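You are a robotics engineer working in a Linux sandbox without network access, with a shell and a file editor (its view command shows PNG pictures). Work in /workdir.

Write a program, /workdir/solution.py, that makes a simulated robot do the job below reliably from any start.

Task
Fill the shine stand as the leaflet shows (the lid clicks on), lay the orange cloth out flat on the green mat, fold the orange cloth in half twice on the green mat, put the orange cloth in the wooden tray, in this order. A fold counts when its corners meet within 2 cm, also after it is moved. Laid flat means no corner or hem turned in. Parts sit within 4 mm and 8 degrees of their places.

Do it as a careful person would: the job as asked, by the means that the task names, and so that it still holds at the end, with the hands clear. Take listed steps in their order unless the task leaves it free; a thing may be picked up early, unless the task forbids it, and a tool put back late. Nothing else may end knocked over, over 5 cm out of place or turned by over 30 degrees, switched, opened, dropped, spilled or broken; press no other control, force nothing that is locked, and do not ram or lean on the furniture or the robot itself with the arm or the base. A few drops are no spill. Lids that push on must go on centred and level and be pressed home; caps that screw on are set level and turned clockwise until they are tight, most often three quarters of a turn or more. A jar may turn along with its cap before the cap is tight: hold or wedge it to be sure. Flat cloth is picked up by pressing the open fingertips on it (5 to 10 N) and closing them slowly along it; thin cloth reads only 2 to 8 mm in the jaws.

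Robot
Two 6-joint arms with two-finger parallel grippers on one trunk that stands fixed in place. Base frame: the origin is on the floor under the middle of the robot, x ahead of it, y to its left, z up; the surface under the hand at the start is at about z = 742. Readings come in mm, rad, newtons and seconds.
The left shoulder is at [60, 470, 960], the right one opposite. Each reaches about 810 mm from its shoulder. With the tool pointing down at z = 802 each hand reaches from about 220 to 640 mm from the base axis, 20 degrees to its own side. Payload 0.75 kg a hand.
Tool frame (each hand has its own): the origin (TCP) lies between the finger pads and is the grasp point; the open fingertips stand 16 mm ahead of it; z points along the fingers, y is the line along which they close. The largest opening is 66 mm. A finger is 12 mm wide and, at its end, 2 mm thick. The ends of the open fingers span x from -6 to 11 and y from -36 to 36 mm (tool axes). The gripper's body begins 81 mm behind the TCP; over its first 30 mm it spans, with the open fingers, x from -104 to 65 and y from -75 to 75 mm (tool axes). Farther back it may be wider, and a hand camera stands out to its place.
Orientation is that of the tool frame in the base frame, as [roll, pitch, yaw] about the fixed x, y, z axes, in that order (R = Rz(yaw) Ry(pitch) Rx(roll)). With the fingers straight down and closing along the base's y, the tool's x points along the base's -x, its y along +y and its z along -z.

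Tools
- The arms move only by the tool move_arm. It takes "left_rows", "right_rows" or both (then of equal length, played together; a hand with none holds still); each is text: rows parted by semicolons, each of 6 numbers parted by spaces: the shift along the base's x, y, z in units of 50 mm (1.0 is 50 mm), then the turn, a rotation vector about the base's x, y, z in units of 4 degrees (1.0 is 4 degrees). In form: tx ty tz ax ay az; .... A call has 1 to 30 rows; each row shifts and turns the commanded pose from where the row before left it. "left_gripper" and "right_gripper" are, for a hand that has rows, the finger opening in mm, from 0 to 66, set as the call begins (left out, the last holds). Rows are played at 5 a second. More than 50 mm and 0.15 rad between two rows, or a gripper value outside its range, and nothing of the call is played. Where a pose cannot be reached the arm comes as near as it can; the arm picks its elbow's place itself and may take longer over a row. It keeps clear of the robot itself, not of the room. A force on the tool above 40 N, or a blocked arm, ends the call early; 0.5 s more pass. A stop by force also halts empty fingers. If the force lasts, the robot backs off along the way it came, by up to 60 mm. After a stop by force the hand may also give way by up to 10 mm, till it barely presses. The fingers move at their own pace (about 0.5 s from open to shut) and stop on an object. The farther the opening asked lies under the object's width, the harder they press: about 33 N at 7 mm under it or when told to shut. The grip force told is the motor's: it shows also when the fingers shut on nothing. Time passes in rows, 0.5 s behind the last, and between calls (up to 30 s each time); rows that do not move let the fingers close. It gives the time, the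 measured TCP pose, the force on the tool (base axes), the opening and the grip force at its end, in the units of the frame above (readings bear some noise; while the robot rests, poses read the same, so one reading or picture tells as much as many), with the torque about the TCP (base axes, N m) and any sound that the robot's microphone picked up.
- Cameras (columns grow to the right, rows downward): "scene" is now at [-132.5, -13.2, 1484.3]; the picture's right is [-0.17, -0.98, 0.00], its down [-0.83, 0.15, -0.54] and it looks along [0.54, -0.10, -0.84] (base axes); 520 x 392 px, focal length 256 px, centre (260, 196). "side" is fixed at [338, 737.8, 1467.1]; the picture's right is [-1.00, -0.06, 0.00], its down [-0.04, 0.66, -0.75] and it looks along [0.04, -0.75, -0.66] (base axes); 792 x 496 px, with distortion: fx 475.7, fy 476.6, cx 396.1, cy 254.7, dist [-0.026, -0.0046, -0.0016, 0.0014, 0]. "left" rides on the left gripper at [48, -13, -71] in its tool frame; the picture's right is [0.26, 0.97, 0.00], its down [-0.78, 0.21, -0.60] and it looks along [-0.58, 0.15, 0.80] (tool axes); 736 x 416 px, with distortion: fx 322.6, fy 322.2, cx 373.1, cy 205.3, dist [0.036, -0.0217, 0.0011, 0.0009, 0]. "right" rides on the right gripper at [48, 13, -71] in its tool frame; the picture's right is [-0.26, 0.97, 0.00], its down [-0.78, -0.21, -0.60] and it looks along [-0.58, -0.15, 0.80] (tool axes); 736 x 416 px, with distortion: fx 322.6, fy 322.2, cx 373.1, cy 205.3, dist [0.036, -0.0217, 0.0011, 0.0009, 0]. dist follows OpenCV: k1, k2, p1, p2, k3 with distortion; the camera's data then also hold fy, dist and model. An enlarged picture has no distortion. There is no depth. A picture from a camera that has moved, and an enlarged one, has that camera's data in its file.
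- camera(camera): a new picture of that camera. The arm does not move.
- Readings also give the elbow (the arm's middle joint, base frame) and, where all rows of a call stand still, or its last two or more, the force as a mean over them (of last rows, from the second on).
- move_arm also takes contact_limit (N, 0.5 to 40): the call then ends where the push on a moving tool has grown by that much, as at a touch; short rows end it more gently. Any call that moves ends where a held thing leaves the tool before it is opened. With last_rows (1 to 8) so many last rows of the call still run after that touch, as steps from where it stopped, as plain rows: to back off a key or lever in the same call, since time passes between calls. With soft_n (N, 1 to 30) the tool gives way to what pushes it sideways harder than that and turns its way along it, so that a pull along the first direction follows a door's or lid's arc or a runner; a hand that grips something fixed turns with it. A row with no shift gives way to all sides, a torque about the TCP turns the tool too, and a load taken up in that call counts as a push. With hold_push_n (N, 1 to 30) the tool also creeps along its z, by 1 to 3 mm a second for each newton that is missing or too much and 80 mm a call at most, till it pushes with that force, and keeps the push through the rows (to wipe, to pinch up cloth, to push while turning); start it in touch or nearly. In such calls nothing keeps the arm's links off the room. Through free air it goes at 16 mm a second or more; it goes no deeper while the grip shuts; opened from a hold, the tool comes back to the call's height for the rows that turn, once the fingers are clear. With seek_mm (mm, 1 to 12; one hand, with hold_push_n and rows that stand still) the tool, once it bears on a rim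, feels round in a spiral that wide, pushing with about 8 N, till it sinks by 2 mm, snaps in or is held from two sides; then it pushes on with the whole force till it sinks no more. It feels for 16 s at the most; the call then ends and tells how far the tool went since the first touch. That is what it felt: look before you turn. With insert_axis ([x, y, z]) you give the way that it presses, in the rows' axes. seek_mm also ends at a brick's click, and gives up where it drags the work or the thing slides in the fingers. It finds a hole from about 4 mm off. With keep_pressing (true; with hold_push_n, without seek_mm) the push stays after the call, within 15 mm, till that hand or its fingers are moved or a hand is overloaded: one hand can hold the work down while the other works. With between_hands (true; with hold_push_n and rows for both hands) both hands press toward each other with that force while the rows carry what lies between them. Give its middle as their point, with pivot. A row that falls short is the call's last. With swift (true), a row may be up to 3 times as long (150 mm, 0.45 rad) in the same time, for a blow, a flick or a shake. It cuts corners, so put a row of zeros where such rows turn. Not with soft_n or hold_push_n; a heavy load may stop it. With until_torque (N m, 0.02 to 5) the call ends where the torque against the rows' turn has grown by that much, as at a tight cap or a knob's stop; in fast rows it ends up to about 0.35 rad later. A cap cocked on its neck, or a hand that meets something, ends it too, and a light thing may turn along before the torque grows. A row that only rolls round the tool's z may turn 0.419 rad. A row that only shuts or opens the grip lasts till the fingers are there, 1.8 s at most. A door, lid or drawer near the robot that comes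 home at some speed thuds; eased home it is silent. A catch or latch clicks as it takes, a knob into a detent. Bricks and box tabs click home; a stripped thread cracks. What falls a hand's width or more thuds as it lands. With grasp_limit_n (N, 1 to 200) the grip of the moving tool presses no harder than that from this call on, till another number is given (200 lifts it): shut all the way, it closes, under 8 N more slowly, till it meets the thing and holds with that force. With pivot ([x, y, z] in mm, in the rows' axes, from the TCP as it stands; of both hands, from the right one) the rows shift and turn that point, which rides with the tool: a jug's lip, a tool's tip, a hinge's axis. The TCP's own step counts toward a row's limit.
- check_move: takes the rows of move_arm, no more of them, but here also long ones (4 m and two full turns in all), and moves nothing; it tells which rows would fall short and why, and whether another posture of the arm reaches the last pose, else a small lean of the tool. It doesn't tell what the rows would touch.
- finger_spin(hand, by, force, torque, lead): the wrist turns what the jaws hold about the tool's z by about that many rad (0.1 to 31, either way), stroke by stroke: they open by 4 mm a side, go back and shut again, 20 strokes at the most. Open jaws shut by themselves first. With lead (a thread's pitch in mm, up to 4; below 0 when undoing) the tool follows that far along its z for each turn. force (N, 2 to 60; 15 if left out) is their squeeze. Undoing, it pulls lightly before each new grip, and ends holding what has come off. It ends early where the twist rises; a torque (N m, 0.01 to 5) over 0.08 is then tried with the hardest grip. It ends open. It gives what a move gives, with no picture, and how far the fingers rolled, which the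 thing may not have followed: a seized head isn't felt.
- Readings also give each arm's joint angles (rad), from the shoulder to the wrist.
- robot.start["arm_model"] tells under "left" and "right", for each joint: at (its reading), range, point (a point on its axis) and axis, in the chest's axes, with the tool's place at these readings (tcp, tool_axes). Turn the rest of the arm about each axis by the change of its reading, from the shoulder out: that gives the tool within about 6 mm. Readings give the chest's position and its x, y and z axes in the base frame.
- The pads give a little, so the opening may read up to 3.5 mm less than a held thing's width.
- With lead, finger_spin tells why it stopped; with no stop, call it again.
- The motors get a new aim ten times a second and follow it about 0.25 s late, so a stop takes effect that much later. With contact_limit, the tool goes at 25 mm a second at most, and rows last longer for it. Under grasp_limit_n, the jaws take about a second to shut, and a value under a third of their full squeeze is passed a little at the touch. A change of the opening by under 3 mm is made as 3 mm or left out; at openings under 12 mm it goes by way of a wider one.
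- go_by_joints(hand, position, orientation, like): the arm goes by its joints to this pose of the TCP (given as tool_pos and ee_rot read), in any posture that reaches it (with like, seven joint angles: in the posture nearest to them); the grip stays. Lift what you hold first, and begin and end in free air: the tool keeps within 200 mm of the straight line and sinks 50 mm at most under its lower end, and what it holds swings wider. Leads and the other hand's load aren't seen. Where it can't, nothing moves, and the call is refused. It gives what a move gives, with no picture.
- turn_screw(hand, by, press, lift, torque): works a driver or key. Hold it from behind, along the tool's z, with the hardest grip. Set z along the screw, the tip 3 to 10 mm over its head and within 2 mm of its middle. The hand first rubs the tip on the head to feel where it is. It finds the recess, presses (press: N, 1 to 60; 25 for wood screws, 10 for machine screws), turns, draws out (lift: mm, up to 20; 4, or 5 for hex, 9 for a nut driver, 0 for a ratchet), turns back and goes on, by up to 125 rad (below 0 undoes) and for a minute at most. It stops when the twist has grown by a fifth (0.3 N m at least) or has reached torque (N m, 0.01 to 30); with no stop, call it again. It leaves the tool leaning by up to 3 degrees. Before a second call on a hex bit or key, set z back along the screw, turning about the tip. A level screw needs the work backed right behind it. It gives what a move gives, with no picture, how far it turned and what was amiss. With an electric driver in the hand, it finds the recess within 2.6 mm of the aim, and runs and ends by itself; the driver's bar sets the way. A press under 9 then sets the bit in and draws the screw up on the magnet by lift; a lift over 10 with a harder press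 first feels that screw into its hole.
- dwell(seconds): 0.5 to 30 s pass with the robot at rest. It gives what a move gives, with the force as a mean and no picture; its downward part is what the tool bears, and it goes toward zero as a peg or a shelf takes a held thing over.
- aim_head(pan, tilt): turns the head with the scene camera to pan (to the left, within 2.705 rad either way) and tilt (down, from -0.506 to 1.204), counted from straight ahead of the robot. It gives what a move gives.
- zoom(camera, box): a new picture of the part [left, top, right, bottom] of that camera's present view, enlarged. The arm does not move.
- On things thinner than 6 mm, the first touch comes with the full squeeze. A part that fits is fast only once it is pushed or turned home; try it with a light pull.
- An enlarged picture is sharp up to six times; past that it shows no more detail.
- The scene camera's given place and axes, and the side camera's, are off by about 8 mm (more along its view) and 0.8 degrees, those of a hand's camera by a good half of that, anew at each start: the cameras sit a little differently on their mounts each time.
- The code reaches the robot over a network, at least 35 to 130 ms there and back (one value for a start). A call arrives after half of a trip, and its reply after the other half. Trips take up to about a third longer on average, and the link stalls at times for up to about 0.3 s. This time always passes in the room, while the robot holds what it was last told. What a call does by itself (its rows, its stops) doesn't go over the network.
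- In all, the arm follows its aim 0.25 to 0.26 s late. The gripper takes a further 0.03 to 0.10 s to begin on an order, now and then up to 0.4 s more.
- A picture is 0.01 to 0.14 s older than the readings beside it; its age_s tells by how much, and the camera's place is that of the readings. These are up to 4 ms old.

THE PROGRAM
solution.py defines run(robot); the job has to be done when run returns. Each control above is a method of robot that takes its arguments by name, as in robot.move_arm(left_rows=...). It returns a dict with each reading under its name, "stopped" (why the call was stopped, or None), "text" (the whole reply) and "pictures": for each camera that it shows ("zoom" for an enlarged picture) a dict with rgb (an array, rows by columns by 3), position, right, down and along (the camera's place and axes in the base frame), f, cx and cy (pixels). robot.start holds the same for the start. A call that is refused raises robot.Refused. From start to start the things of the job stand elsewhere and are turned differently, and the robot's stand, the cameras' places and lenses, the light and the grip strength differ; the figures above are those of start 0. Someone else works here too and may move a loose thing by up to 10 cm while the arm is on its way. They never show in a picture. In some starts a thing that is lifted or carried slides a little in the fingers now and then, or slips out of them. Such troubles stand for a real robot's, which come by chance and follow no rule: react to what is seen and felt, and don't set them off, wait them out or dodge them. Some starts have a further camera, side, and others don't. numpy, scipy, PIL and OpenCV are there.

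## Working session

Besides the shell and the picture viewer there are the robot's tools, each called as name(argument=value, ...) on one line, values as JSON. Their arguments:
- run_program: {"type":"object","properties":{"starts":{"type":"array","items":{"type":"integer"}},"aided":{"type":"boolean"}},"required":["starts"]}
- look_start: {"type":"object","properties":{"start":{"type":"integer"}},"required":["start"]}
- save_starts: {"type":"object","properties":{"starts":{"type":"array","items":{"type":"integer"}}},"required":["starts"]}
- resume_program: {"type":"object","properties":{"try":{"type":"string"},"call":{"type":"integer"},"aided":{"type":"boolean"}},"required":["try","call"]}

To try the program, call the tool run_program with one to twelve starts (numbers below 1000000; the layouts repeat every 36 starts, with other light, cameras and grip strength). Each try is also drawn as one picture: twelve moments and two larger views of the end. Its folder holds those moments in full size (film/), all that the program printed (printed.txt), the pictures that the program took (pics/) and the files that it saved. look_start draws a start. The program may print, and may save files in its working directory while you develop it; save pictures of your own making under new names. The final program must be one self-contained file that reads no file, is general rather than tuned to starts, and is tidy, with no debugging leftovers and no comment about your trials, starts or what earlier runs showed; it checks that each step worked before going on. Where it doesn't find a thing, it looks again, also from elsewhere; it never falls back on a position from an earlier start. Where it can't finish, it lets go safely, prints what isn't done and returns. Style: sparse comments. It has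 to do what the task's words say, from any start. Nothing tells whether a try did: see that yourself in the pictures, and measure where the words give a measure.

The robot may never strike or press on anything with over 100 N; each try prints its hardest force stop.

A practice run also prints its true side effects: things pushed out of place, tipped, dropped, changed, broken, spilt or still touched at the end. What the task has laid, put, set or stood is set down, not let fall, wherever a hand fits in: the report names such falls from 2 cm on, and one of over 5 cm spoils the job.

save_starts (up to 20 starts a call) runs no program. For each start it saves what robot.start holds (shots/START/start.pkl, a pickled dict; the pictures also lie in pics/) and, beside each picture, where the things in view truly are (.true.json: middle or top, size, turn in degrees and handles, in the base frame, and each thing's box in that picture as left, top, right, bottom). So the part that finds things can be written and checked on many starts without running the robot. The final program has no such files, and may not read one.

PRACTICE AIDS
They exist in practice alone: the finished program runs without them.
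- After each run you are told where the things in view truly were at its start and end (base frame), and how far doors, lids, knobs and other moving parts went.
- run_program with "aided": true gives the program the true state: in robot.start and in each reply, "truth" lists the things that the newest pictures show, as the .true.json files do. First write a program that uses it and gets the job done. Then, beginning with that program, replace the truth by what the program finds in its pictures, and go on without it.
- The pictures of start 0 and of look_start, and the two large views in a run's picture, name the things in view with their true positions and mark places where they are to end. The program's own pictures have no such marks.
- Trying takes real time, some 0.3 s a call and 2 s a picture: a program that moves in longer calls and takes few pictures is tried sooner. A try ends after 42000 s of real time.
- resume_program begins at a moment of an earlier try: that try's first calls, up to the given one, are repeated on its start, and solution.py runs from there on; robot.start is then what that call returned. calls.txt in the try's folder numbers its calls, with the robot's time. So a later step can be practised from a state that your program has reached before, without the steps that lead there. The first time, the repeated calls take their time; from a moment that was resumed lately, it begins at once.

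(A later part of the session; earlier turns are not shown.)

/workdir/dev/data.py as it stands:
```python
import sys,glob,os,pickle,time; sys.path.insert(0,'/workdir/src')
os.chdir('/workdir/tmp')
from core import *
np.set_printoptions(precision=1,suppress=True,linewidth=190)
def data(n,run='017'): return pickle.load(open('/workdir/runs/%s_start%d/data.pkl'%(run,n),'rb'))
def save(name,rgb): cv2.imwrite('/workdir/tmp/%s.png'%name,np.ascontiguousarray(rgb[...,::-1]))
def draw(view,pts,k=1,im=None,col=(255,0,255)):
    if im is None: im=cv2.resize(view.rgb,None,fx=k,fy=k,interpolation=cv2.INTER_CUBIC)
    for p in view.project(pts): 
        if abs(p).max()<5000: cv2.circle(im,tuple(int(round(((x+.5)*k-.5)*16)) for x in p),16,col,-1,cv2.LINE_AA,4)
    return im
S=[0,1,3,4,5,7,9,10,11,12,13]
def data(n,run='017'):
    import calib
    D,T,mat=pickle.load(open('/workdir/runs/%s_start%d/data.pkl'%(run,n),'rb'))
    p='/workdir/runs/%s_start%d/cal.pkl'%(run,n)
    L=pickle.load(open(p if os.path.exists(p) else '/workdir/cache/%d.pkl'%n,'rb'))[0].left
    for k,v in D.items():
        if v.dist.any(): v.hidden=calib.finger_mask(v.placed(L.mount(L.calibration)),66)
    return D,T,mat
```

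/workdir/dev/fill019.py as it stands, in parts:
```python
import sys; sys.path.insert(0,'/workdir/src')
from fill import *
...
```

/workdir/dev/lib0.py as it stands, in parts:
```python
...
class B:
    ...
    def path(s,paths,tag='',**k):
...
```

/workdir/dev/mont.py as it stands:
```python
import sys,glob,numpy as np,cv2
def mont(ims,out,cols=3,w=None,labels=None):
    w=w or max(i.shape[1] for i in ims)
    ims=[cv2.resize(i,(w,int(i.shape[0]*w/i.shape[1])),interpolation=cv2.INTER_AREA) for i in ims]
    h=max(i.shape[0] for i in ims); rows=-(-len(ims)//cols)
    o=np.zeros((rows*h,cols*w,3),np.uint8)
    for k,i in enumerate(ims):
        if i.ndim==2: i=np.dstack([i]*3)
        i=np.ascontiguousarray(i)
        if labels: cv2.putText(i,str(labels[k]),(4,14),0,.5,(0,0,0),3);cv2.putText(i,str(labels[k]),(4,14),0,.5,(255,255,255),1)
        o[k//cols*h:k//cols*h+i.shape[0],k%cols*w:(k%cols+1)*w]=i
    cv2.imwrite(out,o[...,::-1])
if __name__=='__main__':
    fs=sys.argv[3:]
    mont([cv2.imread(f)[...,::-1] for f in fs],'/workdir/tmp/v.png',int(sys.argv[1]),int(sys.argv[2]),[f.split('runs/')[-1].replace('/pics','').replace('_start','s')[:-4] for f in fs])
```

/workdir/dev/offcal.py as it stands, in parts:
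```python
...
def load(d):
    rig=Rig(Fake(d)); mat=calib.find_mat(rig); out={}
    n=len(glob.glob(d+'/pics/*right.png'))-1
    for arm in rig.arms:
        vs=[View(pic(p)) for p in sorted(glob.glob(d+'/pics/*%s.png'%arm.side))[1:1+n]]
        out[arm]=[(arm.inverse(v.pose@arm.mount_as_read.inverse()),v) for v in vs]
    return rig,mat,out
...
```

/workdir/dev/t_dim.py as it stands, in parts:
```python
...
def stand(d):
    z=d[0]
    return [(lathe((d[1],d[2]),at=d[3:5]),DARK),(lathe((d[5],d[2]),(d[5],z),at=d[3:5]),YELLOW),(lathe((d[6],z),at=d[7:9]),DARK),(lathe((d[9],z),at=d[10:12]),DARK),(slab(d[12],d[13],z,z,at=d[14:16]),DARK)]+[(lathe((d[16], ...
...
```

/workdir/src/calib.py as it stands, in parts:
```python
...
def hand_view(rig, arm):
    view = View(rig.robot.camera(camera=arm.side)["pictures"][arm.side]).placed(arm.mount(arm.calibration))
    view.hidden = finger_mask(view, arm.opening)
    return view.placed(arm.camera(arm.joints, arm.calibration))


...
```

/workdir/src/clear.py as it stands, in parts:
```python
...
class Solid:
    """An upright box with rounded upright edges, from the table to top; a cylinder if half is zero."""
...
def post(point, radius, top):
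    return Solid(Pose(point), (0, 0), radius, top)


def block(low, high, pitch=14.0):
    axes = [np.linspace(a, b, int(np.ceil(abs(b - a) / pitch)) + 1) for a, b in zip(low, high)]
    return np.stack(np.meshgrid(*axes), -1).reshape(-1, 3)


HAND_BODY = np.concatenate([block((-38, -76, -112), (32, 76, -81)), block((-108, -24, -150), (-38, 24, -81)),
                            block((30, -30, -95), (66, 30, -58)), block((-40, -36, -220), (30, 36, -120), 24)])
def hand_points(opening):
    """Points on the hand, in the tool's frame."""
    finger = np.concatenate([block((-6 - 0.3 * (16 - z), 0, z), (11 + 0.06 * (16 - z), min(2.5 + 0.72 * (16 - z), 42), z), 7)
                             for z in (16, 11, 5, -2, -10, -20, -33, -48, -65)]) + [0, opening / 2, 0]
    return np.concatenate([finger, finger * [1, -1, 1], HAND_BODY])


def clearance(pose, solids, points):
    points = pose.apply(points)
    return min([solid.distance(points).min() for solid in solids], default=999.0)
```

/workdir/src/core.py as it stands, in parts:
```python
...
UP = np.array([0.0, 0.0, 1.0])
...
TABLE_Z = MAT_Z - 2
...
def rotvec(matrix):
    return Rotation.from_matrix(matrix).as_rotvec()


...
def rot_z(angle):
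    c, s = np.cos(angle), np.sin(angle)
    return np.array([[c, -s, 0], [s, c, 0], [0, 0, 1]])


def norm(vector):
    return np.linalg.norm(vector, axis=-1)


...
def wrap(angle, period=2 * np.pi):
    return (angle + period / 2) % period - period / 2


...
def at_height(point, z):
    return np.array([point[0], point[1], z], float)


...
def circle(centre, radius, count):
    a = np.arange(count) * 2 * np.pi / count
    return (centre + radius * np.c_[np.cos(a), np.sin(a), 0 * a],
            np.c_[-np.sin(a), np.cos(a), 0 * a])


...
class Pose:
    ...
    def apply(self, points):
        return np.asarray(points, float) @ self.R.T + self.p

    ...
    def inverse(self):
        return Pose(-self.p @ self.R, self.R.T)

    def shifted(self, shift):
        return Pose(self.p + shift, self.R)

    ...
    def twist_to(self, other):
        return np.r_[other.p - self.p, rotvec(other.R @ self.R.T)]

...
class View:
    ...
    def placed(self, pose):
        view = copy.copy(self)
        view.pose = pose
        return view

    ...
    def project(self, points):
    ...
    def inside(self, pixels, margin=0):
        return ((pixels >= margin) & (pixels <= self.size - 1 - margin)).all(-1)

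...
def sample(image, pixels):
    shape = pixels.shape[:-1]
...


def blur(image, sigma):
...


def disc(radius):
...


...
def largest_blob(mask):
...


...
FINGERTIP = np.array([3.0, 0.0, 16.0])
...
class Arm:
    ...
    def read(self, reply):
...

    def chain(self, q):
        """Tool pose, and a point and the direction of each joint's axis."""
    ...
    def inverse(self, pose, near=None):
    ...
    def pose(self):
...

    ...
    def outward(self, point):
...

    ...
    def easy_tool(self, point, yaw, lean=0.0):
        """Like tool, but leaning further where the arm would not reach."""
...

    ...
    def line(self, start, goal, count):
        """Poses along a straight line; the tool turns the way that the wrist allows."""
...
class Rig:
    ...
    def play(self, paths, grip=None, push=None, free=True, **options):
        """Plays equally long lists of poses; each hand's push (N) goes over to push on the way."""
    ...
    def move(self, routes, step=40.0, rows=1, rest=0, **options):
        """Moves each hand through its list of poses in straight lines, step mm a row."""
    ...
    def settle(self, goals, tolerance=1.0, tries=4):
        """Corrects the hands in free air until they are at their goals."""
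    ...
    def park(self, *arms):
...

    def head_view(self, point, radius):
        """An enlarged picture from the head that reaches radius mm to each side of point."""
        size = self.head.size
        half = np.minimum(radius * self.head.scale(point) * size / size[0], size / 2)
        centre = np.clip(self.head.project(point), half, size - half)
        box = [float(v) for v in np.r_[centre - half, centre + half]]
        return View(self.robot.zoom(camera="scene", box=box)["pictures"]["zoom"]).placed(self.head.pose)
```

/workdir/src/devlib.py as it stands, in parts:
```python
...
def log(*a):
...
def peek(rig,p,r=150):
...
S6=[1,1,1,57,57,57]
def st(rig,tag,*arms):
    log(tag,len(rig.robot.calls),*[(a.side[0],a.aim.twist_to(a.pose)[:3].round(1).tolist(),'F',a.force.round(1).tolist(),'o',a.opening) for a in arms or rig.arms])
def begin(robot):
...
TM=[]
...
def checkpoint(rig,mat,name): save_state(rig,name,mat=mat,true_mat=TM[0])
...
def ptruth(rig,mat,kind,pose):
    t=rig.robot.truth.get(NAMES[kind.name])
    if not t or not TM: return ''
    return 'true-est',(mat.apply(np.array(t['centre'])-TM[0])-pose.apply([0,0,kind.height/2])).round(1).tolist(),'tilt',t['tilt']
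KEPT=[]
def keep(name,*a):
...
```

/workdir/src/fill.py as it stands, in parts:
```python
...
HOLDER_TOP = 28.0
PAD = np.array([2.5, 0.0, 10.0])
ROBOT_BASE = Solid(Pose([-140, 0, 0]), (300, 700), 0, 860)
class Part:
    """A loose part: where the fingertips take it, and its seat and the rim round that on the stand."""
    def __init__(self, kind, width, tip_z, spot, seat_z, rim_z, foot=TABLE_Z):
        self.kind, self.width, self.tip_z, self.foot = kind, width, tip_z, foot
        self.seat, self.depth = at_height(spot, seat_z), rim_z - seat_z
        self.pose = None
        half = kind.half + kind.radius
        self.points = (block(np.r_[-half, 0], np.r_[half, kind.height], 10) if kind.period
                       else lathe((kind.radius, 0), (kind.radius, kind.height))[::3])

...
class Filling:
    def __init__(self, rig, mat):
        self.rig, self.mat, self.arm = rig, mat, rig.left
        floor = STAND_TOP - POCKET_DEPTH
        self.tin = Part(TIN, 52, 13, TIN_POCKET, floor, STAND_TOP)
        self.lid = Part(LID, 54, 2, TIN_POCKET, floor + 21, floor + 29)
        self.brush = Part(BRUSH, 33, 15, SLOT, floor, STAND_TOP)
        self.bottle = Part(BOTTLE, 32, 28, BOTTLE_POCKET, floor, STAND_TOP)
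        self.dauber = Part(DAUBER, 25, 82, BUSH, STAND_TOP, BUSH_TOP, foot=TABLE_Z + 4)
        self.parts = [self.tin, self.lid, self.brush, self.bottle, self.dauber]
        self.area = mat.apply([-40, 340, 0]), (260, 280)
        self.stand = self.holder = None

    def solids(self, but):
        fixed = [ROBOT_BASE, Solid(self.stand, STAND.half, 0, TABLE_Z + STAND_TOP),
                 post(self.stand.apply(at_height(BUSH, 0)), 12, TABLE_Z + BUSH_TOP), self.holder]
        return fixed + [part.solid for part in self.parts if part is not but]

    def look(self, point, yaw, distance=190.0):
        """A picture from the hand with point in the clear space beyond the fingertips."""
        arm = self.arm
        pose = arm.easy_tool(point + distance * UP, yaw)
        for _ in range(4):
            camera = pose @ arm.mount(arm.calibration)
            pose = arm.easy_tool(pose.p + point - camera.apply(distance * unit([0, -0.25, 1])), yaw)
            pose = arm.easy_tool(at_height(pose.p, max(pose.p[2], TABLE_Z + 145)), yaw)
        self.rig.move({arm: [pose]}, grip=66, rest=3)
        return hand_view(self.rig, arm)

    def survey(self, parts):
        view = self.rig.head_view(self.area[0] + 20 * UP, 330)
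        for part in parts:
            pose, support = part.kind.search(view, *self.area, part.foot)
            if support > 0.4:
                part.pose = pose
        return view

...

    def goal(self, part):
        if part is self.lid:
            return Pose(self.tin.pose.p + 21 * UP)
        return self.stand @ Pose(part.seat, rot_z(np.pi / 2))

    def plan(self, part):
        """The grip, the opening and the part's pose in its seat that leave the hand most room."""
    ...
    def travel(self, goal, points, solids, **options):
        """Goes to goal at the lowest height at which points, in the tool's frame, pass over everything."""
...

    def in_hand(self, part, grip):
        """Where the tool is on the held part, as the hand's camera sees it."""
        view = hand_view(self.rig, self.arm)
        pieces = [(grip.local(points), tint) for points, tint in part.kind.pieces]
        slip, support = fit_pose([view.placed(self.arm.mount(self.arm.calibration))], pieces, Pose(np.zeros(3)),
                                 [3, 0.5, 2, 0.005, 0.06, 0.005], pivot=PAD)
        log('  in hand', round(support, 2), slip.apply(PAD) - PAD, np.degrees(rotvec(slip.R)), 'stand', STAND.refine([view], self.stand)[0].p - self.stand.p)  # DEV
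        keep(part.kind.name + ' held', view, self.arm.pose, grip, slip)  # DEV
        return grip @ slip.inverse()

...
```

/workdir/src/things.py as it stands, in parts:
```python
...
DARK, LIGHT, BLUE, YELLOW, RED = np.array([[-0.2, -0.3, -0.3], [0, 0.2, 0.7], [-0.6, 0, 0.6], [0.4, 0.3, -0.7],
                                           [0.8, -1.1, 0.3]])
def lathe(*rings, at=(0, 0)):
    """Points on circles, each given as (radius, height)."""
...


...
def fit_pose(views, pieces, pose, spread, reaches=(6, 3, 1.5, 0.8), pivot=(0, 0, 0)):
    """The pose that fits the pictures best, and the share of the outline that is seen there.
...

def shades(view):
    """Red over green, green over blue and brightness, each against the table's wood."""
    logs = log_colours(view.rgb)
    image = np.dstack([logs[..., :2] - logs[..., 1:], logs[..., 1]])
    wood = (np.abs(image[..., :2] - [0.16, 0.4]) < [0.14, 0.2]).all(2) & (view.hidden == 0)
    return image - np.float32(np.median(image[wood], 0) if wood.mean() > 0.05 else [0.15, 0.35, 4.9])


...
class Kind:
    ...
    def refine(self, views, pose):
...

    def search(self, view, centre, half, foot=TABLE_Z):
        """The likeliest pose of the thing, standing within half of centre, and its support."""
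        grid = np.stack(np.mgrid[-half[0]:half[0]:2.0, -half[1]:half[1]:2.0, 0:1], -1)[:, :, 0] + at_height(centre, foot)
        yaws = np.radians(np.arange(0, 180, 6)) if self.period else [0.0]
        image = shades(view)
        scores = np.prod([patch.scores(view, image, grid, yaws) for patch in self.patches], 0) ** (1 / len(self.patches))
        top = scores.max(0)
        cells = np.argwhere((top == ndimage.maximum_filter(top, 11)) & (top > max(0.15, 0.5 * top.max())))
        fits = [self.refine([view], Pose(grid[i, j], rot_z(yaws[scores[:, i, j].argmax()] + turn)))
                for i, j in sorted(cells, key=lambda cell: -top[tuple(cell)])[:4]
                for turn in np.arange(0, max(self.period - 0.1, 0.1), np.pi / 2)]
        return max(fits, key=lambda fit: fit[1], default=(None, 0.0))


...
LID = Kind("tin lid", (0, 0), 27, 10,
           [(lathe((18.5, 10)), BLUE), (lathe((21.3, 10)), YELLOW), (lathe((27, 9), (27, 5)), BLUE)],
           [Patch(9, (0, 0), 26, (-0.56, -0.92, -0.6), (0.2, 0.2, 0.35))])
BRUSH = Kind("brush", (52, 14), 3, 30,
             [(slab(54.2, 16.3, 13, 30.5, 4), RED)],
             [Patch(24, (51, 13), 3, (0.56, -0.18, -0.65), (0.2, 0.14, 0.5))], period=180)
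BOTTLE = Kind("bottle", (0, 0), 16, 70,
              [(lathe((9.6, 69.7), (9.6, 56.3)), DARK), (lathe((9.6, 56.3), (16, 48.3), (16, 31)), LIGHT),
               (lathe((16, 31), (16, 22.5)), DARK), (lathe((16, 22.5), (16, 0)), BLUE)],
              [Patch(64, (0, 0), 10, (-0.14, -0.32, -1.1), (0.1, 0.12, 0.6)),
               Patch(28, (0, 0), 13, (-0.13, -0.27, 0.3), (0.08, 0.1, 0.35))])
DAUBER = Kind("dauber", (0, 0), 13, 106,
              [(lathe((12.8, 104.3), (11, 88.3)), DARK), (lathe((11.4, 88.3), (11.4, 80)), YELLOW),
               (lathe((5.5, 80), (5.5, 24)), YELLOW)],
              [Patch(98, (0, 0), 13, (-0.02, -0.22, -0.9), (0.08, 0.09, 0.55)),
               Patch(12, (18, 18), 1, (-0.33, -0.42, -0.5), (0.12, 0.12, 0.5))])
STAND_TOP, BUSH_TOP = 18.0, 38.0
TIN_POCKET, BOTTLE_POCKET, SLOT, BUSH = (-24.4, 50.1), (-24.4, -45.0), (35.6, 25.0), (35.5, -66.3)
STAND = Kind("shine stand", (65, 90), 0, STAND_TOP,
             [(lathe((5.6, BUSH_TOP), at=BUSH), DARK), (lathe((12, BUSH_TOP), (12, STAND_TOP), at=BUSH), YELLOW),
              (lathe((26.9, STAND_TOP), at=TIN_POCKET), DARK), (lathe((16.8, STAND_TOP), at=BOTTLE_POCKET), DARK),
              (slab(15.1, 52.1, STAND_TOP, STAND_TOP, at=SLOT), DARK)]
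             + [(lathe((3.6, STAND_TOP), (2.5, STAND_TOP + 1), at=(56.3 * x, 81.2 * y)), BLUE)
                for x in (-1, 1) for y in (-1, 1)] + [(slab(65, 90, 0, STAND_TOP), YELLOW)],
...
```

```bash
cd /workdir && cat runs/021_*/log.txt; cd dev; cat > carve.py <<'E'
from data import *
import clear
D=pickle.load(open('/workdir/runs/021_start11/data.pkl','rb'))
G=np.stack(np.mgrid[-130:110:2.,-110:110:2.,-190:30:2.],-1); P=G.reshape(-1,3); out=np.zeros(len(P),int)
for pose,*vs in D:
    for v in vs:
        bright=(blur(v.rgb.max(2),.7)>88).astype(np.uint8); px=np.rint(v.project(pose.apply(P))).astype(int); ok=v.inside(px)
        out[ok]+=bright[px[ok,1],px[ok,0]]
V=(out<=1).reshape(G.shape[:3]); np.save('vox',V); k=0
H=clear.hand_points(66)
for ax,(a,b),(i,j) in ((1,(-130,-190),(0,2)),(0,(-110,-190),(1,2)),(2,(-130,-110),(0,1))):
    W=V if ax<2 else V[:,:,60:]
    m=W.sum(ax).T; im=np.uint8(np.where(m>0,200-np.minimum(m*4,150),255)); im=cv2.cvtColor(cv2.resize(im,None,fx=4,fy=4,interpolation=0),cv2.COLOR_GRAY2RGB)
    for t in range(-200,200,20):
        cv2.line(im,((t-a)*2,0),((t-a)*2,999),(120,170,255),1); cv2.putText(im,str(t),((t-a)*2,36),0,.3,(0,0,0)); cv2.line(im,(0,(t-b)*2),(999,(t-b)*2),(120,170,255),1); cv2.putText(im,str(t),(0,(t-b)*2),0,.3,(0,0,0))
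    for p in H: cv2.circle(im,(int((p[i]-a)*2+2),int((p[j]-b)*2+2)),1,(255,0,0),-1)
    save('g%d'%k,im); k+=1
for i in (1,4,7): save('g%d'%k,D[i][2].rgb); k+=1
E
python3 carve.py; cd ..; python3 dev/mont.py 3 500 tmp/g[0-5].png
```

```text
cat: 'runs/021_*/log.txt': No such file or directory
```

View /workdir/tmp/v.png

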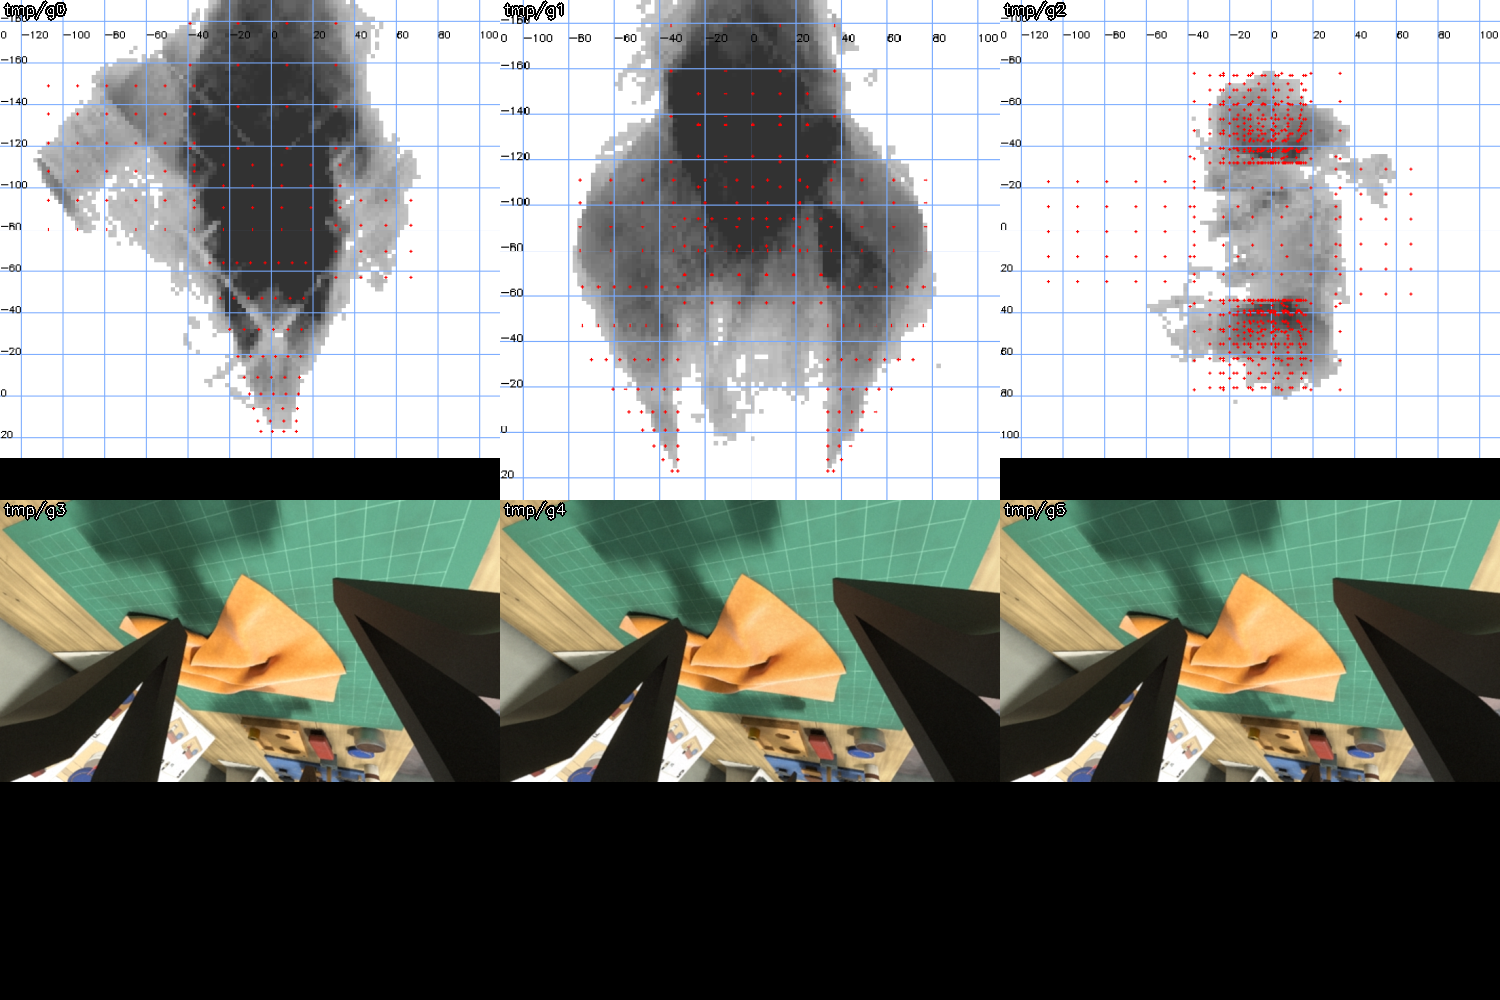

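```bash
cd /workdir && python3 - <<'E'
c=open('src/clear.py').read()
a=c.index('HAND_BODY ='); b=c.index('def clearance')
c=c[:a]+'''HAND_BODY = [block((-38, -76, -112), (32, 76, -78)), block((-110, -24, -160), (-38, 24, -81)),
             block((30, -30, -90), (64, 30, -56)), block((-40, -38, -230), (36, 38, -112), 24)]


def hand_pieces(opening):
    """The hand as convex clouds of points in the tool's frame."""
    finger = np.concatenate([block((-5 - 0.32 * back, opening / 2, 16 - back),
                                   (10 + 0.28 * back, opening / 2 + min(2.5 + 0.57 * back, 42), 16 - back), 7)
                             for back in (0, 4, 9, 16, 25, 36, 49, 64, 80)])
    return [finger, finger * [1, -1, 1]] + HAND_BODY


def hand_points(opening):
    return np.concatenate(hand_pieces(opening))


def hide_arm(view, arm):
    """Marks what the hand and forearm cover in a picture from the head."""
    elbow, wrist = arm.chain(arm.joints + arm.calibration[:6])[1][2:4] + arm.calibration[12:]
    joint = block((-35, -35, -35), (35, 35, 35), 70)
    for points in [arm.pose.apply(piece) for piece in hand_pieces(arm.opening)] + [np.r_[joint + elbow, joint + wrist]]:
        cv2.fillConvexPoly(view.hidden, cv2.convexHull(np.int32(np.clip(view.project(points), -9999, 9999))), 1)


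'''+c[b:]
open('src/clear.py','w').write(c)
s=open('src/things.py').read()
s=s.replace("(lathe((5.5, 80), (5.5, 24)), YELLOW)]","(lathe((5.5, 80), (5.5, 2), (4, 0)), YELLOW)]")
s+='''

def find_plate(view, centre, half):
    """The blue plate of the next job, as a pose and half sides; None if it is not in view."""
    grid = level_grid(centre, half, TABLE_Z + 6)
    pixels = view.project(grid)
    blue = (norm((sample(shades(view), pixels)[..., :2] - [-0.45, -0.66])) < 0.17) & view.inside(pixels)
    blue = cv2.morphologyEx(blue.astype(np.uint8), cv2.MORPH_OPEN, disc(2))
    if blue.sum() < 1500:
        return None
    middle, size, angle = cv2.minAreaRect(grid[largest_blob(blue) > 0][:, :2].astype(np.float32))
    return Pose(at_height(middle, TABLE_Z), rot_z(np.radians(angle))), np.array(size) / 2
'''
s=s.replace("grid = np.stack(np.mgrid[-half[0]:half[0]:2.0, -half[1]:half[1]:2.0, 0:1], -1)[:, :, 0] + at_height(centre, foot)","grid = level_grid(centre, half, foot)")
s=s.replace('def shades(','''def level_grid(centre, half, z):
    return np.stack(np.mgrid[-half[0]:half[0]:2.0, -half[1]:half[1]:2.0, 0:1], -1)[:, :, 0] + at_height(centre, z)


def shades(''')
open('src/things.py','w').write(s)

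s=open('src/fill.py').read()
a=s.index('    def solids(self'); b=s.index('    def look(')
s=s[:a]+'''    def solids(self, but):
        return self.fixed + [part.solid for part in self.parts if part is not but and part.pose]

'''+s[b:]
s=s.replace("self.stand = self.holder = None","self.stand, self.fixed = None, [ROBOT_BASE]")
a=s.index('    def survey('); b=s.index('    def goal(')
s=s[:a]+'''    def head_view(self, point, radius):
        view = self.rig.head_view(point, radius)
        hide_arm(view, self.arm)
        return view

    def survey(self, first):
        """Looks for the parts from first on; tells how well first was seen."""
        view = self.head_view(self.area[0] + 20 * UP, 330)
        supports = []
        for part in self.parts[self.parts.index(first):]:
            pose, support = part.kind.search(view, *self.area, part.foot)
            if support > 0.45:
                part.pose = pose
            supports.append(support)
        log('  survey', np.round(supports, 2).tolist())  # DEV
        return supports[0]

    def find_stand(self):
        view = self.head_view(self.area[0] + 20 * UP, 330)
        self.stand, support = STAND.search(view, *self.area)
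        plate = find_plate(view, self.area[0], (300, 400))
        self.survey(self.tin)
        out = self.arm.outward(self.stand.p)
        views = [self.look(self.stand.p + STAND_TOP * UP, out + turn) for turn in (-0.9, 0.4)]
        self.stand, support = STAND.refine(views, self.stand)
        self.fixed += [Solid(self.stand, STAND.half, 0, TABLE_Z + STAND_TOP),
                       post(self.stand.apply(at_height(BUSH, 0)), 12, TABLE_Z + BUSH_TOP),
                       Solid(Pose(self.dauber.pose.p, self.mat.R), (20, 20), 0, TABLE_Z + HOLDER_TOP + 2)]
        if plate:
            self.fixed += [Solid(*plate, 1, TABLE_Z + 9), Solid(plate[0], plate[1] - 15, 0, TABLE_Z + 28)]
            log('plate', self.mat.local(plate[0].p), plate[1], plate[0].yaw)  # DEV
        self.rig.park(self.arm)

'''+s[b:]
a=s.index('    def in_hand(')
s=s[:a]+'''    def withdraw(self, rise):
        arm = self.arm
        top = at_height(arm.aim.p, max(arm.aim.p[2] + rise + 10, TABLE_Z + 160))
        self.rig.move({arm: [arm.aim.shifted(rise * UP), arm.easy_tool(top, arm.aim.yaw), arm.home]})

    def holds(self, part):
        return abs(self.arm.opening - part.width) < 5

    def take(self, part):
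        """Picks the part up; returns the grip and the part's pose in its seat, or None."""
        rig, arm = self.rig, self.arm
        self.survey(part)
        grip, opening, goal = self.plan(part)
        expected, room = part.pose, clearance(part.pose @ grip, self.solids(part), hand_points(opening))
        self.travel((part.pose @ grip).shifted(part.rise * UP), hand_points(66), self.solids(None), grip=66, rest=3)
        seen = self.survey(part)
        if part.kind.period:
            part.pose = Pose(part.pose.p, rot_z(expected.yaw + wrap(part.pose.yaw - expected.yaw, part.kind.period)))
        view = hand_view(rig, arm)
        pose, support = part.kind.refine([view], part.pose)
        log('  near', round(room), round(support, 2), pose.p - expected.p, ptruth(rig, self.mat, part.kind, pose))  # DEV
        keep(part.kind.name + ' near', view, pose)  # DEV
        if support > 0.6 or support > seen:
            part.pose = pose
        tool = part.pose @ grip
        if (max(seen, support) < 0.45 or norm(expected.twist_to(part.pose) * [1, 1, 0, 0, 0, 60]) > 8
                or clearance(tool, self.solids(part), hand_points(opening)) < min(room, 4) - 3):
            return None
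        rig.move({arm: [tool.shifted((part.rise - 8) * UP)]}, grip=opening)
        rig.settle({arm: tool.shifted((part.rise - 9) * UP)}, 1.5, 2)
        if rig.move({arm: [tool]}, step=8, rest=1) and arm.pose.p[2] < tool.p[2] + 4:
            st(rig, '  down', arm)  # DEV
            rig.move({arm: [tool]}, grip=0, grasp_limit_n=25, free=False)
            st(rig, '  shut', arm)  # DEV
            if self.holds(part):
                grip = part.pose.inverse() @ arm.pose
                return grip.shifted(-grip.R[:, 1] * (grip.p @ grip.R[:, 1])), goal
            rig.move({arm: [tool]}, grip=opening, free=False)
        return None

    def in_hand(self, part, grip):
        """Where the tool is on the held part, as the hand and the head see it."""
        arm = self.arm
        middle = arm.pose.apply(grip.local(part.kind.height / 2 * UP))
        views = [hand_view(self.rig, arm), self.head_view(middle, 140)]
        local = [view.placed(arm.pose.inverse() @ view.pose) for view in views]
        pieces = [(grip.local(points), tint) for points, tint in part.kind.pieces]
        slip, support = fit_pose(local, pieces, Pose(np.zeros(3)), [3, 0.5, 2, 0.005, 0.06, 0.005], pivot=PAD)
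        log('  in hand', round(support, 2), slip.apply(PAD) - PAD, np.degrees(rotvec(slip.R)), ptruth(self.rig, self.mat, part.kind, arm.pose @ slip @ grip.inverse()))  # DEV
        keep(part.kind.name + ' held', views, arm.pose, grip, slip)  # DEV
        return grip @ slip.inverse()

    def insert(self, part, tool):
        """Lowers the held part past its rim, stirring where it catches."""
        rig, arm = self.rig, self.arm
        rig.move({arm: [tool.shifted((part.depth + 4) * UP)]}, step=5, rest=1)
        rig.settle({arm: tool.shifted((part.depth + 3) * UP)}, 0.8, 3)
        st(rig, '  over', arm)  # DEV
        mouth = tool.shifted((part.depth - 4) * UP)
        rig.move({arm: [mouth]}, step=2.5, rest=1, free=False)
        st(rig, '  rim', arm)  # DEV
        for radius in (1.5, 2.5, 3.5, 0):
            if arm.pose.p[2] < mouth.p[2] + 1.5:
                rig.move({arm: [tool]}, step=3, rest=1, push=-2 * UP)
                st(rig, '  seated', arm)  # DEV
                return arm.pose.p[2] < tool.p[2] + 3.5
            if radius:
                rig.play({arm: [mouth.shifted(point) for point in circle(np.zeros(3), radius, 8)[0]] + [mouth]}, push=-UP)
                st(rig, '  stir', arm)  # DEV
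        return False

    def press_lid(self):
        rig, arm = self.rig, self.arm
        top = self.lid.pose.p + LID.height * UP
        tool = arm.easy_tool(top, arm.outward(top))
        tool = tool.shifted(-tool.R @ FINGERTIP)
        rig.move({arm: [tool.shifted(12 * UP)]}, grip=0, rest=3)
        rig.move({arm: [tool]}, step=3, free=False)
        for force in (5, 14, 22, 29, 35):
            rig.move({arm: [tool]}, rows=3, rest=1, push=-force * UP)
            st(rig, '  pressed', arm)  # DEV
            if "click" in rig.reply["text"]:
                break
        rig.move({arm: [tool.shifted(3 * UP), tool.shifted(25 * UP)]}, rows=3, free=False)
        rig.move({arm: [arm.aim]}, grip=66, rest=2, free=False)

    def put(self, part):
        rig, arm = self.rig, self.arm
        taken = self.take(part)
        if not taken:
            self.withdraw(part.rise)
            return False
        grip, goal = taken
        rig.move({arm: [arm.aim.shifted((36 if part is self.dauber else 12) * UP)]}, step=8, free=False)
        points = np.r_[hand_points(part.width), grip.local(part.points)]
        self.travel((goal @ grip).shifted((part.depth + 12) * UP), points, self.solids(part), rest=3)
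        for _ in range(4):
            if not self.holds(part):
                self.withdraw(30)
                return False
            grip = self.in_hand(part, grip)
            if self.insert(part, goal @ grip):
                break
            peek(rig, goal.p + 25 * UP, 90)  # DEV
            rig.move({arm: [(goal @ grip).shifted((part.depth + 12) * UP)]}, step=5, rest=3, free=False)
        rig.move({arm: [arm.pose]}, rows=2, free=False)
        rig.move({arm: [arm.aim]}, grip=min(66, part.width + 10), free=False)
        rig.move({arm: [arm.aim.shifted(part.rise * UP)]}, step=12, rest=3, free=False)
        part.pose = goal
        if part is self.lid:
            self.press_lid()
        views = [hand_view(rig, arm), self.head_view(goal.p + 20 * UP, 140)]
        part.pose, support = fit_pose(views, part.kind.pieces, goal, [3, 3, 2, 0.02, 0.02, 0.02 if part.kind.period else 0])
        log('  placed', round(support, 2), goal.twist_to(part.pose) * S6, ptruth(rig, self.mat, part.kind, goal))  # DEV
        keep(part.kind.name + ' placed', views, goal)  # DEV
        part.pose = Pose(at_height(part.pose.p, goal.p[2]), goal.R)
        self.withdraw(20)
        return True
'''
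s=s.replace("        self.pose = None\n","        self.rise = kind.height - tip_z + 14\n        self.pose = None\n")
s=s.replace("Part(DAUBER, 25,","Part(DAUBER, 24,").replace("Part(BRUSH, 33,","Part(BRUSH, 34,").replace("Part(BOTTLE, 32,","Part(BOTTLE, 31,")
open('src/fill.py','w').write(s)
s=open('src/devlib.py').read()
s=s.replace("""    log(tag,len(rig.robot.calls),*[(a.side[0],a.aim.twist_to(a.pose)[:3].round(1).tolist(),'F',a.force.round(1).tolist(),'o',a.opening) for a in arms or rig.arms])""","""    log(tag,len(rig.robot.calls),*['%s %.1f %.1f %.1f F%d %d %d o%.1f'%(a.side[0],*a.aim.twist_to(a.pose)[:3],*a.force.round(),a.opening) for a in arms or rig.arms])""")
s=s.replace("""    return 'true-est',(mat.apply(np.array(t['centre'])-TM[0])-pose.apply([0,0,kind.height/2])).round(1).tolist(),'tilt',t['tilt']""","""    return 'TRUE %.1f %.1f %.1f t%d'%(*(mat.apply(np.array(t['centre'])-TM[0])-pose.apply([0,0,kind.height/2])),t['tilt'])""")
open('src/devlib.py','w').write(s)
E
cat > solution.py <<'E'
import sys; sys.path.insert(0,'/workdir/src')
from fill import *
def run(robot):
    rig,mat=begin(robot); f=Filling(rig,mat); f.find_stand()
    for p in f.parts:
        if not any(f.put(p) for _ in range(3)): break
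    peek(rig,f.stand.p+30*UP,170)
    checkpoint(rig,mat,'filled')
E
```

```text
(no output)
```

run_program(starts=[0,12], aided=true)

```text
start 0: the program ran to its end; ended at 219 s after 153 calls; force stops 0; side effects: none; picture: runs/022_start0/film.png
truly, at the start (base frame, mm): small wax tin middle [300.0, 303.0, 754.0], turned -103.0 degrees; white lotion bottle middle [324.0, 372.0, 775.0], turned -62.0 degrees; red shine brush middle [318.0, 179.0, 755.0], turned 57.0 degrees; dauber middle [405.0, 330.0, 797.0], turned -90.0 degrees; blue tin lid middle [480.0, 353.0, 745.0], turned -23.0 degrees; orange cloth middle [514.0, -100.0, 753.0], its own corners [[633.0, -42.0, 745.0], [636.0, -200.0, 743.0], [414.0, -211.0, 743.0], [396.0, 55.0, 743.0]], 52% lying open; green mat top [495.0, -100.0, 742.0], turned -90.0 degrees; wooden tray top [465.0, -450.0, 745.0], turned -90.0 degrees; steel shank middle [355.0, 450.0, 762.0], turned 0.0 degrees
truly, at the end (base frame, mm): small wax tin middle [495.0, 275.0, 762.0], turned -74.0 degrees; white lotion bottle middle [495.0, 181.0, 783.0], turned -76.0 degrees; red shine brush middle [555.0, 250.0, 763.0], turned 90.0 degrees; dauber middle [554.0, 160.0, 801.0], turned -105.0 degrees; blue tin lid middle [495.0, 275.0, 774.0], turned -97.0 degrees; orange cloth middle [514.0, -100.0, 753.0], its own corners [[633.0, -42.0, 745.0], [636.0, -200.0, 743.0], [414.0, -211.0, 743.0], [396.0, 55.0, 743.0]], 52% lying open; green mat top [495.0, -100.0, 742.0], turned -90.0 degrees; wooden tray top [465.0, -450.0, 745.0], turned -90.0 degrees; steel shank middle [355.0, 450.0, 762.0], turned 0.0 degrees; pale heel lift middle [355.0, 541.0, 763.0], turned -90.0 degrees; dark heel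 lift middle [355.0, 636.0, 763.0], turned -90.0 degrees; cork filler middle [460.0, 450.0, 762.0], turned 0.0 degrees; dark heel lift middle [460.0, 541.0, 763.0], turned -90.0 degrees; wooden tray middle [465.0, -450.0, 753.0], turned -90.0 degrees; pale heel lift middle [460.0, 636.0, 763.0], turned -90.0 degrees; steel toe plate middle [566.0, 538.0, 761.0], turned -90.0 degrees

start 12: the program ran to its end; ended at 53 s after 29 calls; force stops 0; side effects: none; picture: runs/022_start12/film.png
truly, at the start (base frame, mm): small wax tin middle [349.0, 92.0, 754.0], turned -71.0 degrees; white lotion bottle middle [372.0, 274.0, 775.0], turned 178.0 degrees; red shine brush middle [445.0, 120.0, 755.0], turned -109.0 degrees; dauber middle [455.0, 230.0, 797.0], turned -90.0 degrees; blue tin lid middle [451.0, 293.0, 745.0], turned 69.0 degrees; orange cloth middle [505.0, -187.0, 753.0], its own corners [[593.0, -87.0, 744.0], [657.0, -232.0, 743.0], [455.0, -328.0, 743.0], [330.0, -96.0, 743.0]], 52% lying open; green mat top [545.0, -200.0, 742.0], turned -90.0 degrees; wooden tray top [515.0, -550.0, 745.0], turned -90.0 degrees; wooden tray middle [515.0, -550.0, 753.0], turned -90.0 degrees; steel shank middle [405.0, 350.0, 762.0], turned 0.0 degrees
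truly, at the end (base frame, mm): small wax tin middle [349.0, 92.0, 754.0], turned -71.0 degrees; white lotion bottle middle [372.0, 274.0, 775.0], turned 178.0 degrees; red shine brush middle [445.0, 120.0, 755.0], turned -109.0 degrees; dauber middle [455.0, 230.0, 797.0], turned -90.0 degrees; blue tin lid middle [451.0, 293.0, 745.0], turned 69.0 degrees; orange cloth middle [505.0, -187.0, 753.0], its own corners [[593.0, -87.0, 744.0], [657.0, -232.0, 743.0], [455.0, -328.0, 743.0], [330.0, -96.0, 743.0]], 52% lying open; green mat top [545.0, -200.0, 742.0], turned -90.0 degrees; wooden tray top [515.0, -550.0, 745.0], turned -90.0 degrees; pale heel lift middle [405.0, 441.0, 763.0], turned -90.0 degrees; dark heel lift middle [405.0, 536.0, 763.0], turned -90.0 degrees; steel shank middle [405.0, 350.0, 762.0], turned 0.0 degrees; dark heel lift middle [510.0, 441.0, 763.0], turned -90.0 degrees; pale heel lift middle [510.0, 536.0, 763.0], turned -90.0 degrees; cork filler middle [510.0, 350.0, 762.0], turned 0.0 degrees; wooden tray middle [515.0, -550.0, 753.0], turned -90.0 degrees; steel toe plate middle [616.0, 438.0, 761.0], turned -90.0 degrees
```

```bash
cd /workdir && cat runs/022_*/log.txt | sed 's/, /,/g; s/  */ /g' | cut -c1-170
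```

```text
 survey [0.71,0.67,1.0,0.97,0.71]
plate [-41.3 615.5 -2. ] [150.1 96.8] 0.01281980626153123
 survey [0.72,0.67,1.0,0.95,0.72]
plan wax tin 16.4 [ 0. -75. -14.5]
 survey [0.58,0.0,1.0,0.0,0.0]
 near 15 0.92 [ -4.2 -57.1 0. ] TRUE -0.8 -0.6 -0.5 t0
 survey [0.8,0.67,1.0,0.96,0.7]
plan wax tin 16.8 [ 0. -45. -14.5]
 survey [0.15,0.0,0.81,0.97,0.0]
 near 27 0.49 [-0.2 -0.4 0. ] TRUE -0.2 -0.1 -0.5 t0
 down 24 l -0.6 -1.4 1.5 F1 -2 2 o65.9
 shut 25 l -0.2 -0.4 0.8 F1 -1 7 o50.3
 in hand 0.71 [-0.1 0.3 -0.1] [-0.2 -0.9 0. ] TRUE -0.0 -0.6 -0.0 t1
 over 33 l -0.4 2.0 -1.6 F2 -1 0 o50.3
 rim 34 l -1.3 0.8 2.2 F-1 2 4 o50.7
 stir 35 l 0.3 -0.9 -0.7 F4 -2 -3 o50.3
 seated 36 l -0.5 -0.2 0.4 F-3 0 6 o50.7
 placed 0.76 [ 1.2 -0.7 -0. -0. -1.3 -0. ] TRUE -0.0 -0.7 -0.5 t0
 survey [0.67,1.0,0.97,0.72]
plan tin lid 6.0 [ -8. 60. -15.]
 survey [0.71,1.0,0.97,0.65]
 near 6 0.87 [1. 1. 0.] TRUE -0.2 -0.4 0.0 t0
 down 50 l -1.0 0.6 -1.4 F0 2 3 o65.5
 shut 51 l -1.4 -0.2 -1.7 F-1 0 2 o52.6
 in hand 0.84 [0. 0.3 0.7] [-0.1 -0.3 -0.1] TRUE -0.6 -0.7 0.6 t0
 over 57 l -0.2 -0.1 -0.1 F1 -1 2 o52.6
 rim 58 l -0.7 0.4 -0.4 F1 0 2 o52.6
 seated 59 l 0.1 0.4 0.9 F0 0 8 o52.6
 pressed 65 l -1.5 -0.7 2.0 F-1 0 12 o0.0
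 pressed 66 l -1.6 -0.6 2.0 F-1 0 18 o0.0
TEXT 67 heard: snap
 pressed 67 l -1.6 -0.1 0.9 F3 -1 27 o0.0
 pressed 68 l -1.7 -0.0 1.0 F0 0 28 o0.0
 pressed 69 l -1.6 -0.0 1.0 F4 -1 35 o0.0
 placed 0.82 [-1.3 0.6 -0.4 -0.2 -0.4 -0. ] TRUE -2.2 -0.0 0.0 t0
 survey [1.0,0.96,0.68]
plan brush 7.9 [ -22. -122.8 -89.5]
 survey [0.53,0.94,0.0]
 near 65 0.37 [ -7.5 -10.8 0. ] TRUE 7.2 10.7 0.0 t0
 survey [1.0,0.95,0.74]
plan brush 7.9 [ -22. -122.8 -89.5]
 survey [0.43,0.92,0.0]
 near 65 0.51 [0.2 0.5 0. ] TRUE -0.6 -0.6 0.0 t0
 down 85 l -0.8 -0.5 0.2 F0 0 2 o47.6
 shut 86 l -0.8 -0.7 -0.0 F0 0 5 o33.9
 in hand 0.8 [-0.6 0.4 0.8] [-0.6 -0.9 0.3] TRUE -0.6 -1.0 0.2 t1
 over 94 l -1.5 0.4 -1.1 F1 1 2 o33.9
 rim 95 l -0.7 -0.2 3.0 F-5 2 7 o33.9
 stir 96 l 0.1 -0.3 -0.7 F12 -6 -3 o33.9
 seated 97 l -0.3 1.2 -0.6 F-3 2 4 o33.9
 placed 0.64 [-1.3 -0.1 0.7 0.7 -0. 0.1] TRUE -1.1 -0.7 0.0 t0
 survey [0.97,0.71]
plan bottle 16.8 [ 0. -15. -29.5]
 survey [0.99,0.74]
 near 15 1.0 [-0.4 -0.1 0. ] TRUE -0.1 0.2 0.0 t0
 down 111 l 0.5 0.7 -0.2 F1 0 2 o44.9
 shut 112 l 1.0 1.1 -0.3 F2 0 6 o30.0
 in hand 0.97 [-0.7 0.2 0.5] [ 0.3 -0.1 -0. ] TRUE -0.9 -0.8 0.4 t0
 over 120 l 1.1 0.6 -0.0 F4 -2 -1 o30.0
 rim 121 l -0.9 1.3 -2.4 F1 -1 1 o30.0
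 seated 122 l -0.8 1.7 -0.6 F1 1 7 o30.0
 placed 0.81 [-0.6 0.4 -0.7 -0.4 0.1 0. ] TRUE -1.3 0.4 0.0 t0
 survey [0.72]
plan dauber 15.7 [ 8. -15. -29.5]
 survey [0.68]
 near 56 0.71 [0.1 0.2 0. ] TRUE -0.1 -0.4 0.0 t0
 down 135 l 0.6 -0.0 -0.4 F1 0 2 o37.4
 shut 136 l 0.2 -0.3 -1.9 F-1 1 4 o22.6
 in hand 0.48 [-0. 0.1 0.9] [-0. -0.9 -0. ] TRUE -0.0 -0.6 0.7 t1
 over 144 l -0.4 0.5 -0.5 F-3 2 -1 o22.6
 rim 145 l -1.9 -0.1 -4.2 F2 0 2 o22.6
 seated 146 l -3.3 1.3 -10.7 F-6 5 1 o22.6
 placed 0.19 [-12.3 -3.8 3.1 -3.6 3.6 0. ] TRUE -2.3 0.5 -10.0 t4
state filled at call 153
 survey [0.83,0.97,1.0,0.99,0.68]
plate [-41.4 615. -2. ] [ 95. 150.] 1.5707963267948966
 survey [0.83,0.96,1.0,0.99,0.66]
plan wax tin 16.8 [ 0. -60. -30.2]
 survey [0.0,0.95,0.0,0.98,0.0]
 near 21 0.36 [-0.4 1. 0. ] TRUE 0.1 -1.0 -0.5 t0
 survey [0.83,0.97,1.0,0.99,0.66]
plan wax tin 16.8 [ 0. -60. -30.2]
 survey [0.17,0.94,0.0,0.98,0.0]
 near 21 0.36 [-0.5 1.1 0. ] TRUE 0.2 -1.2 -0.5 t0
 survey [0.83,0.97,1.0,0.99,0.66]
plan wax tin 16.8 [ 0. -60. -30.2]
 survey [0.2,0.95,0.0,0.98,0.0]
 near 21 0.36 [-0.3 1.1 0. ] TRUE 0.0 -1.1 -0.5 t0
state filled at call 29
```

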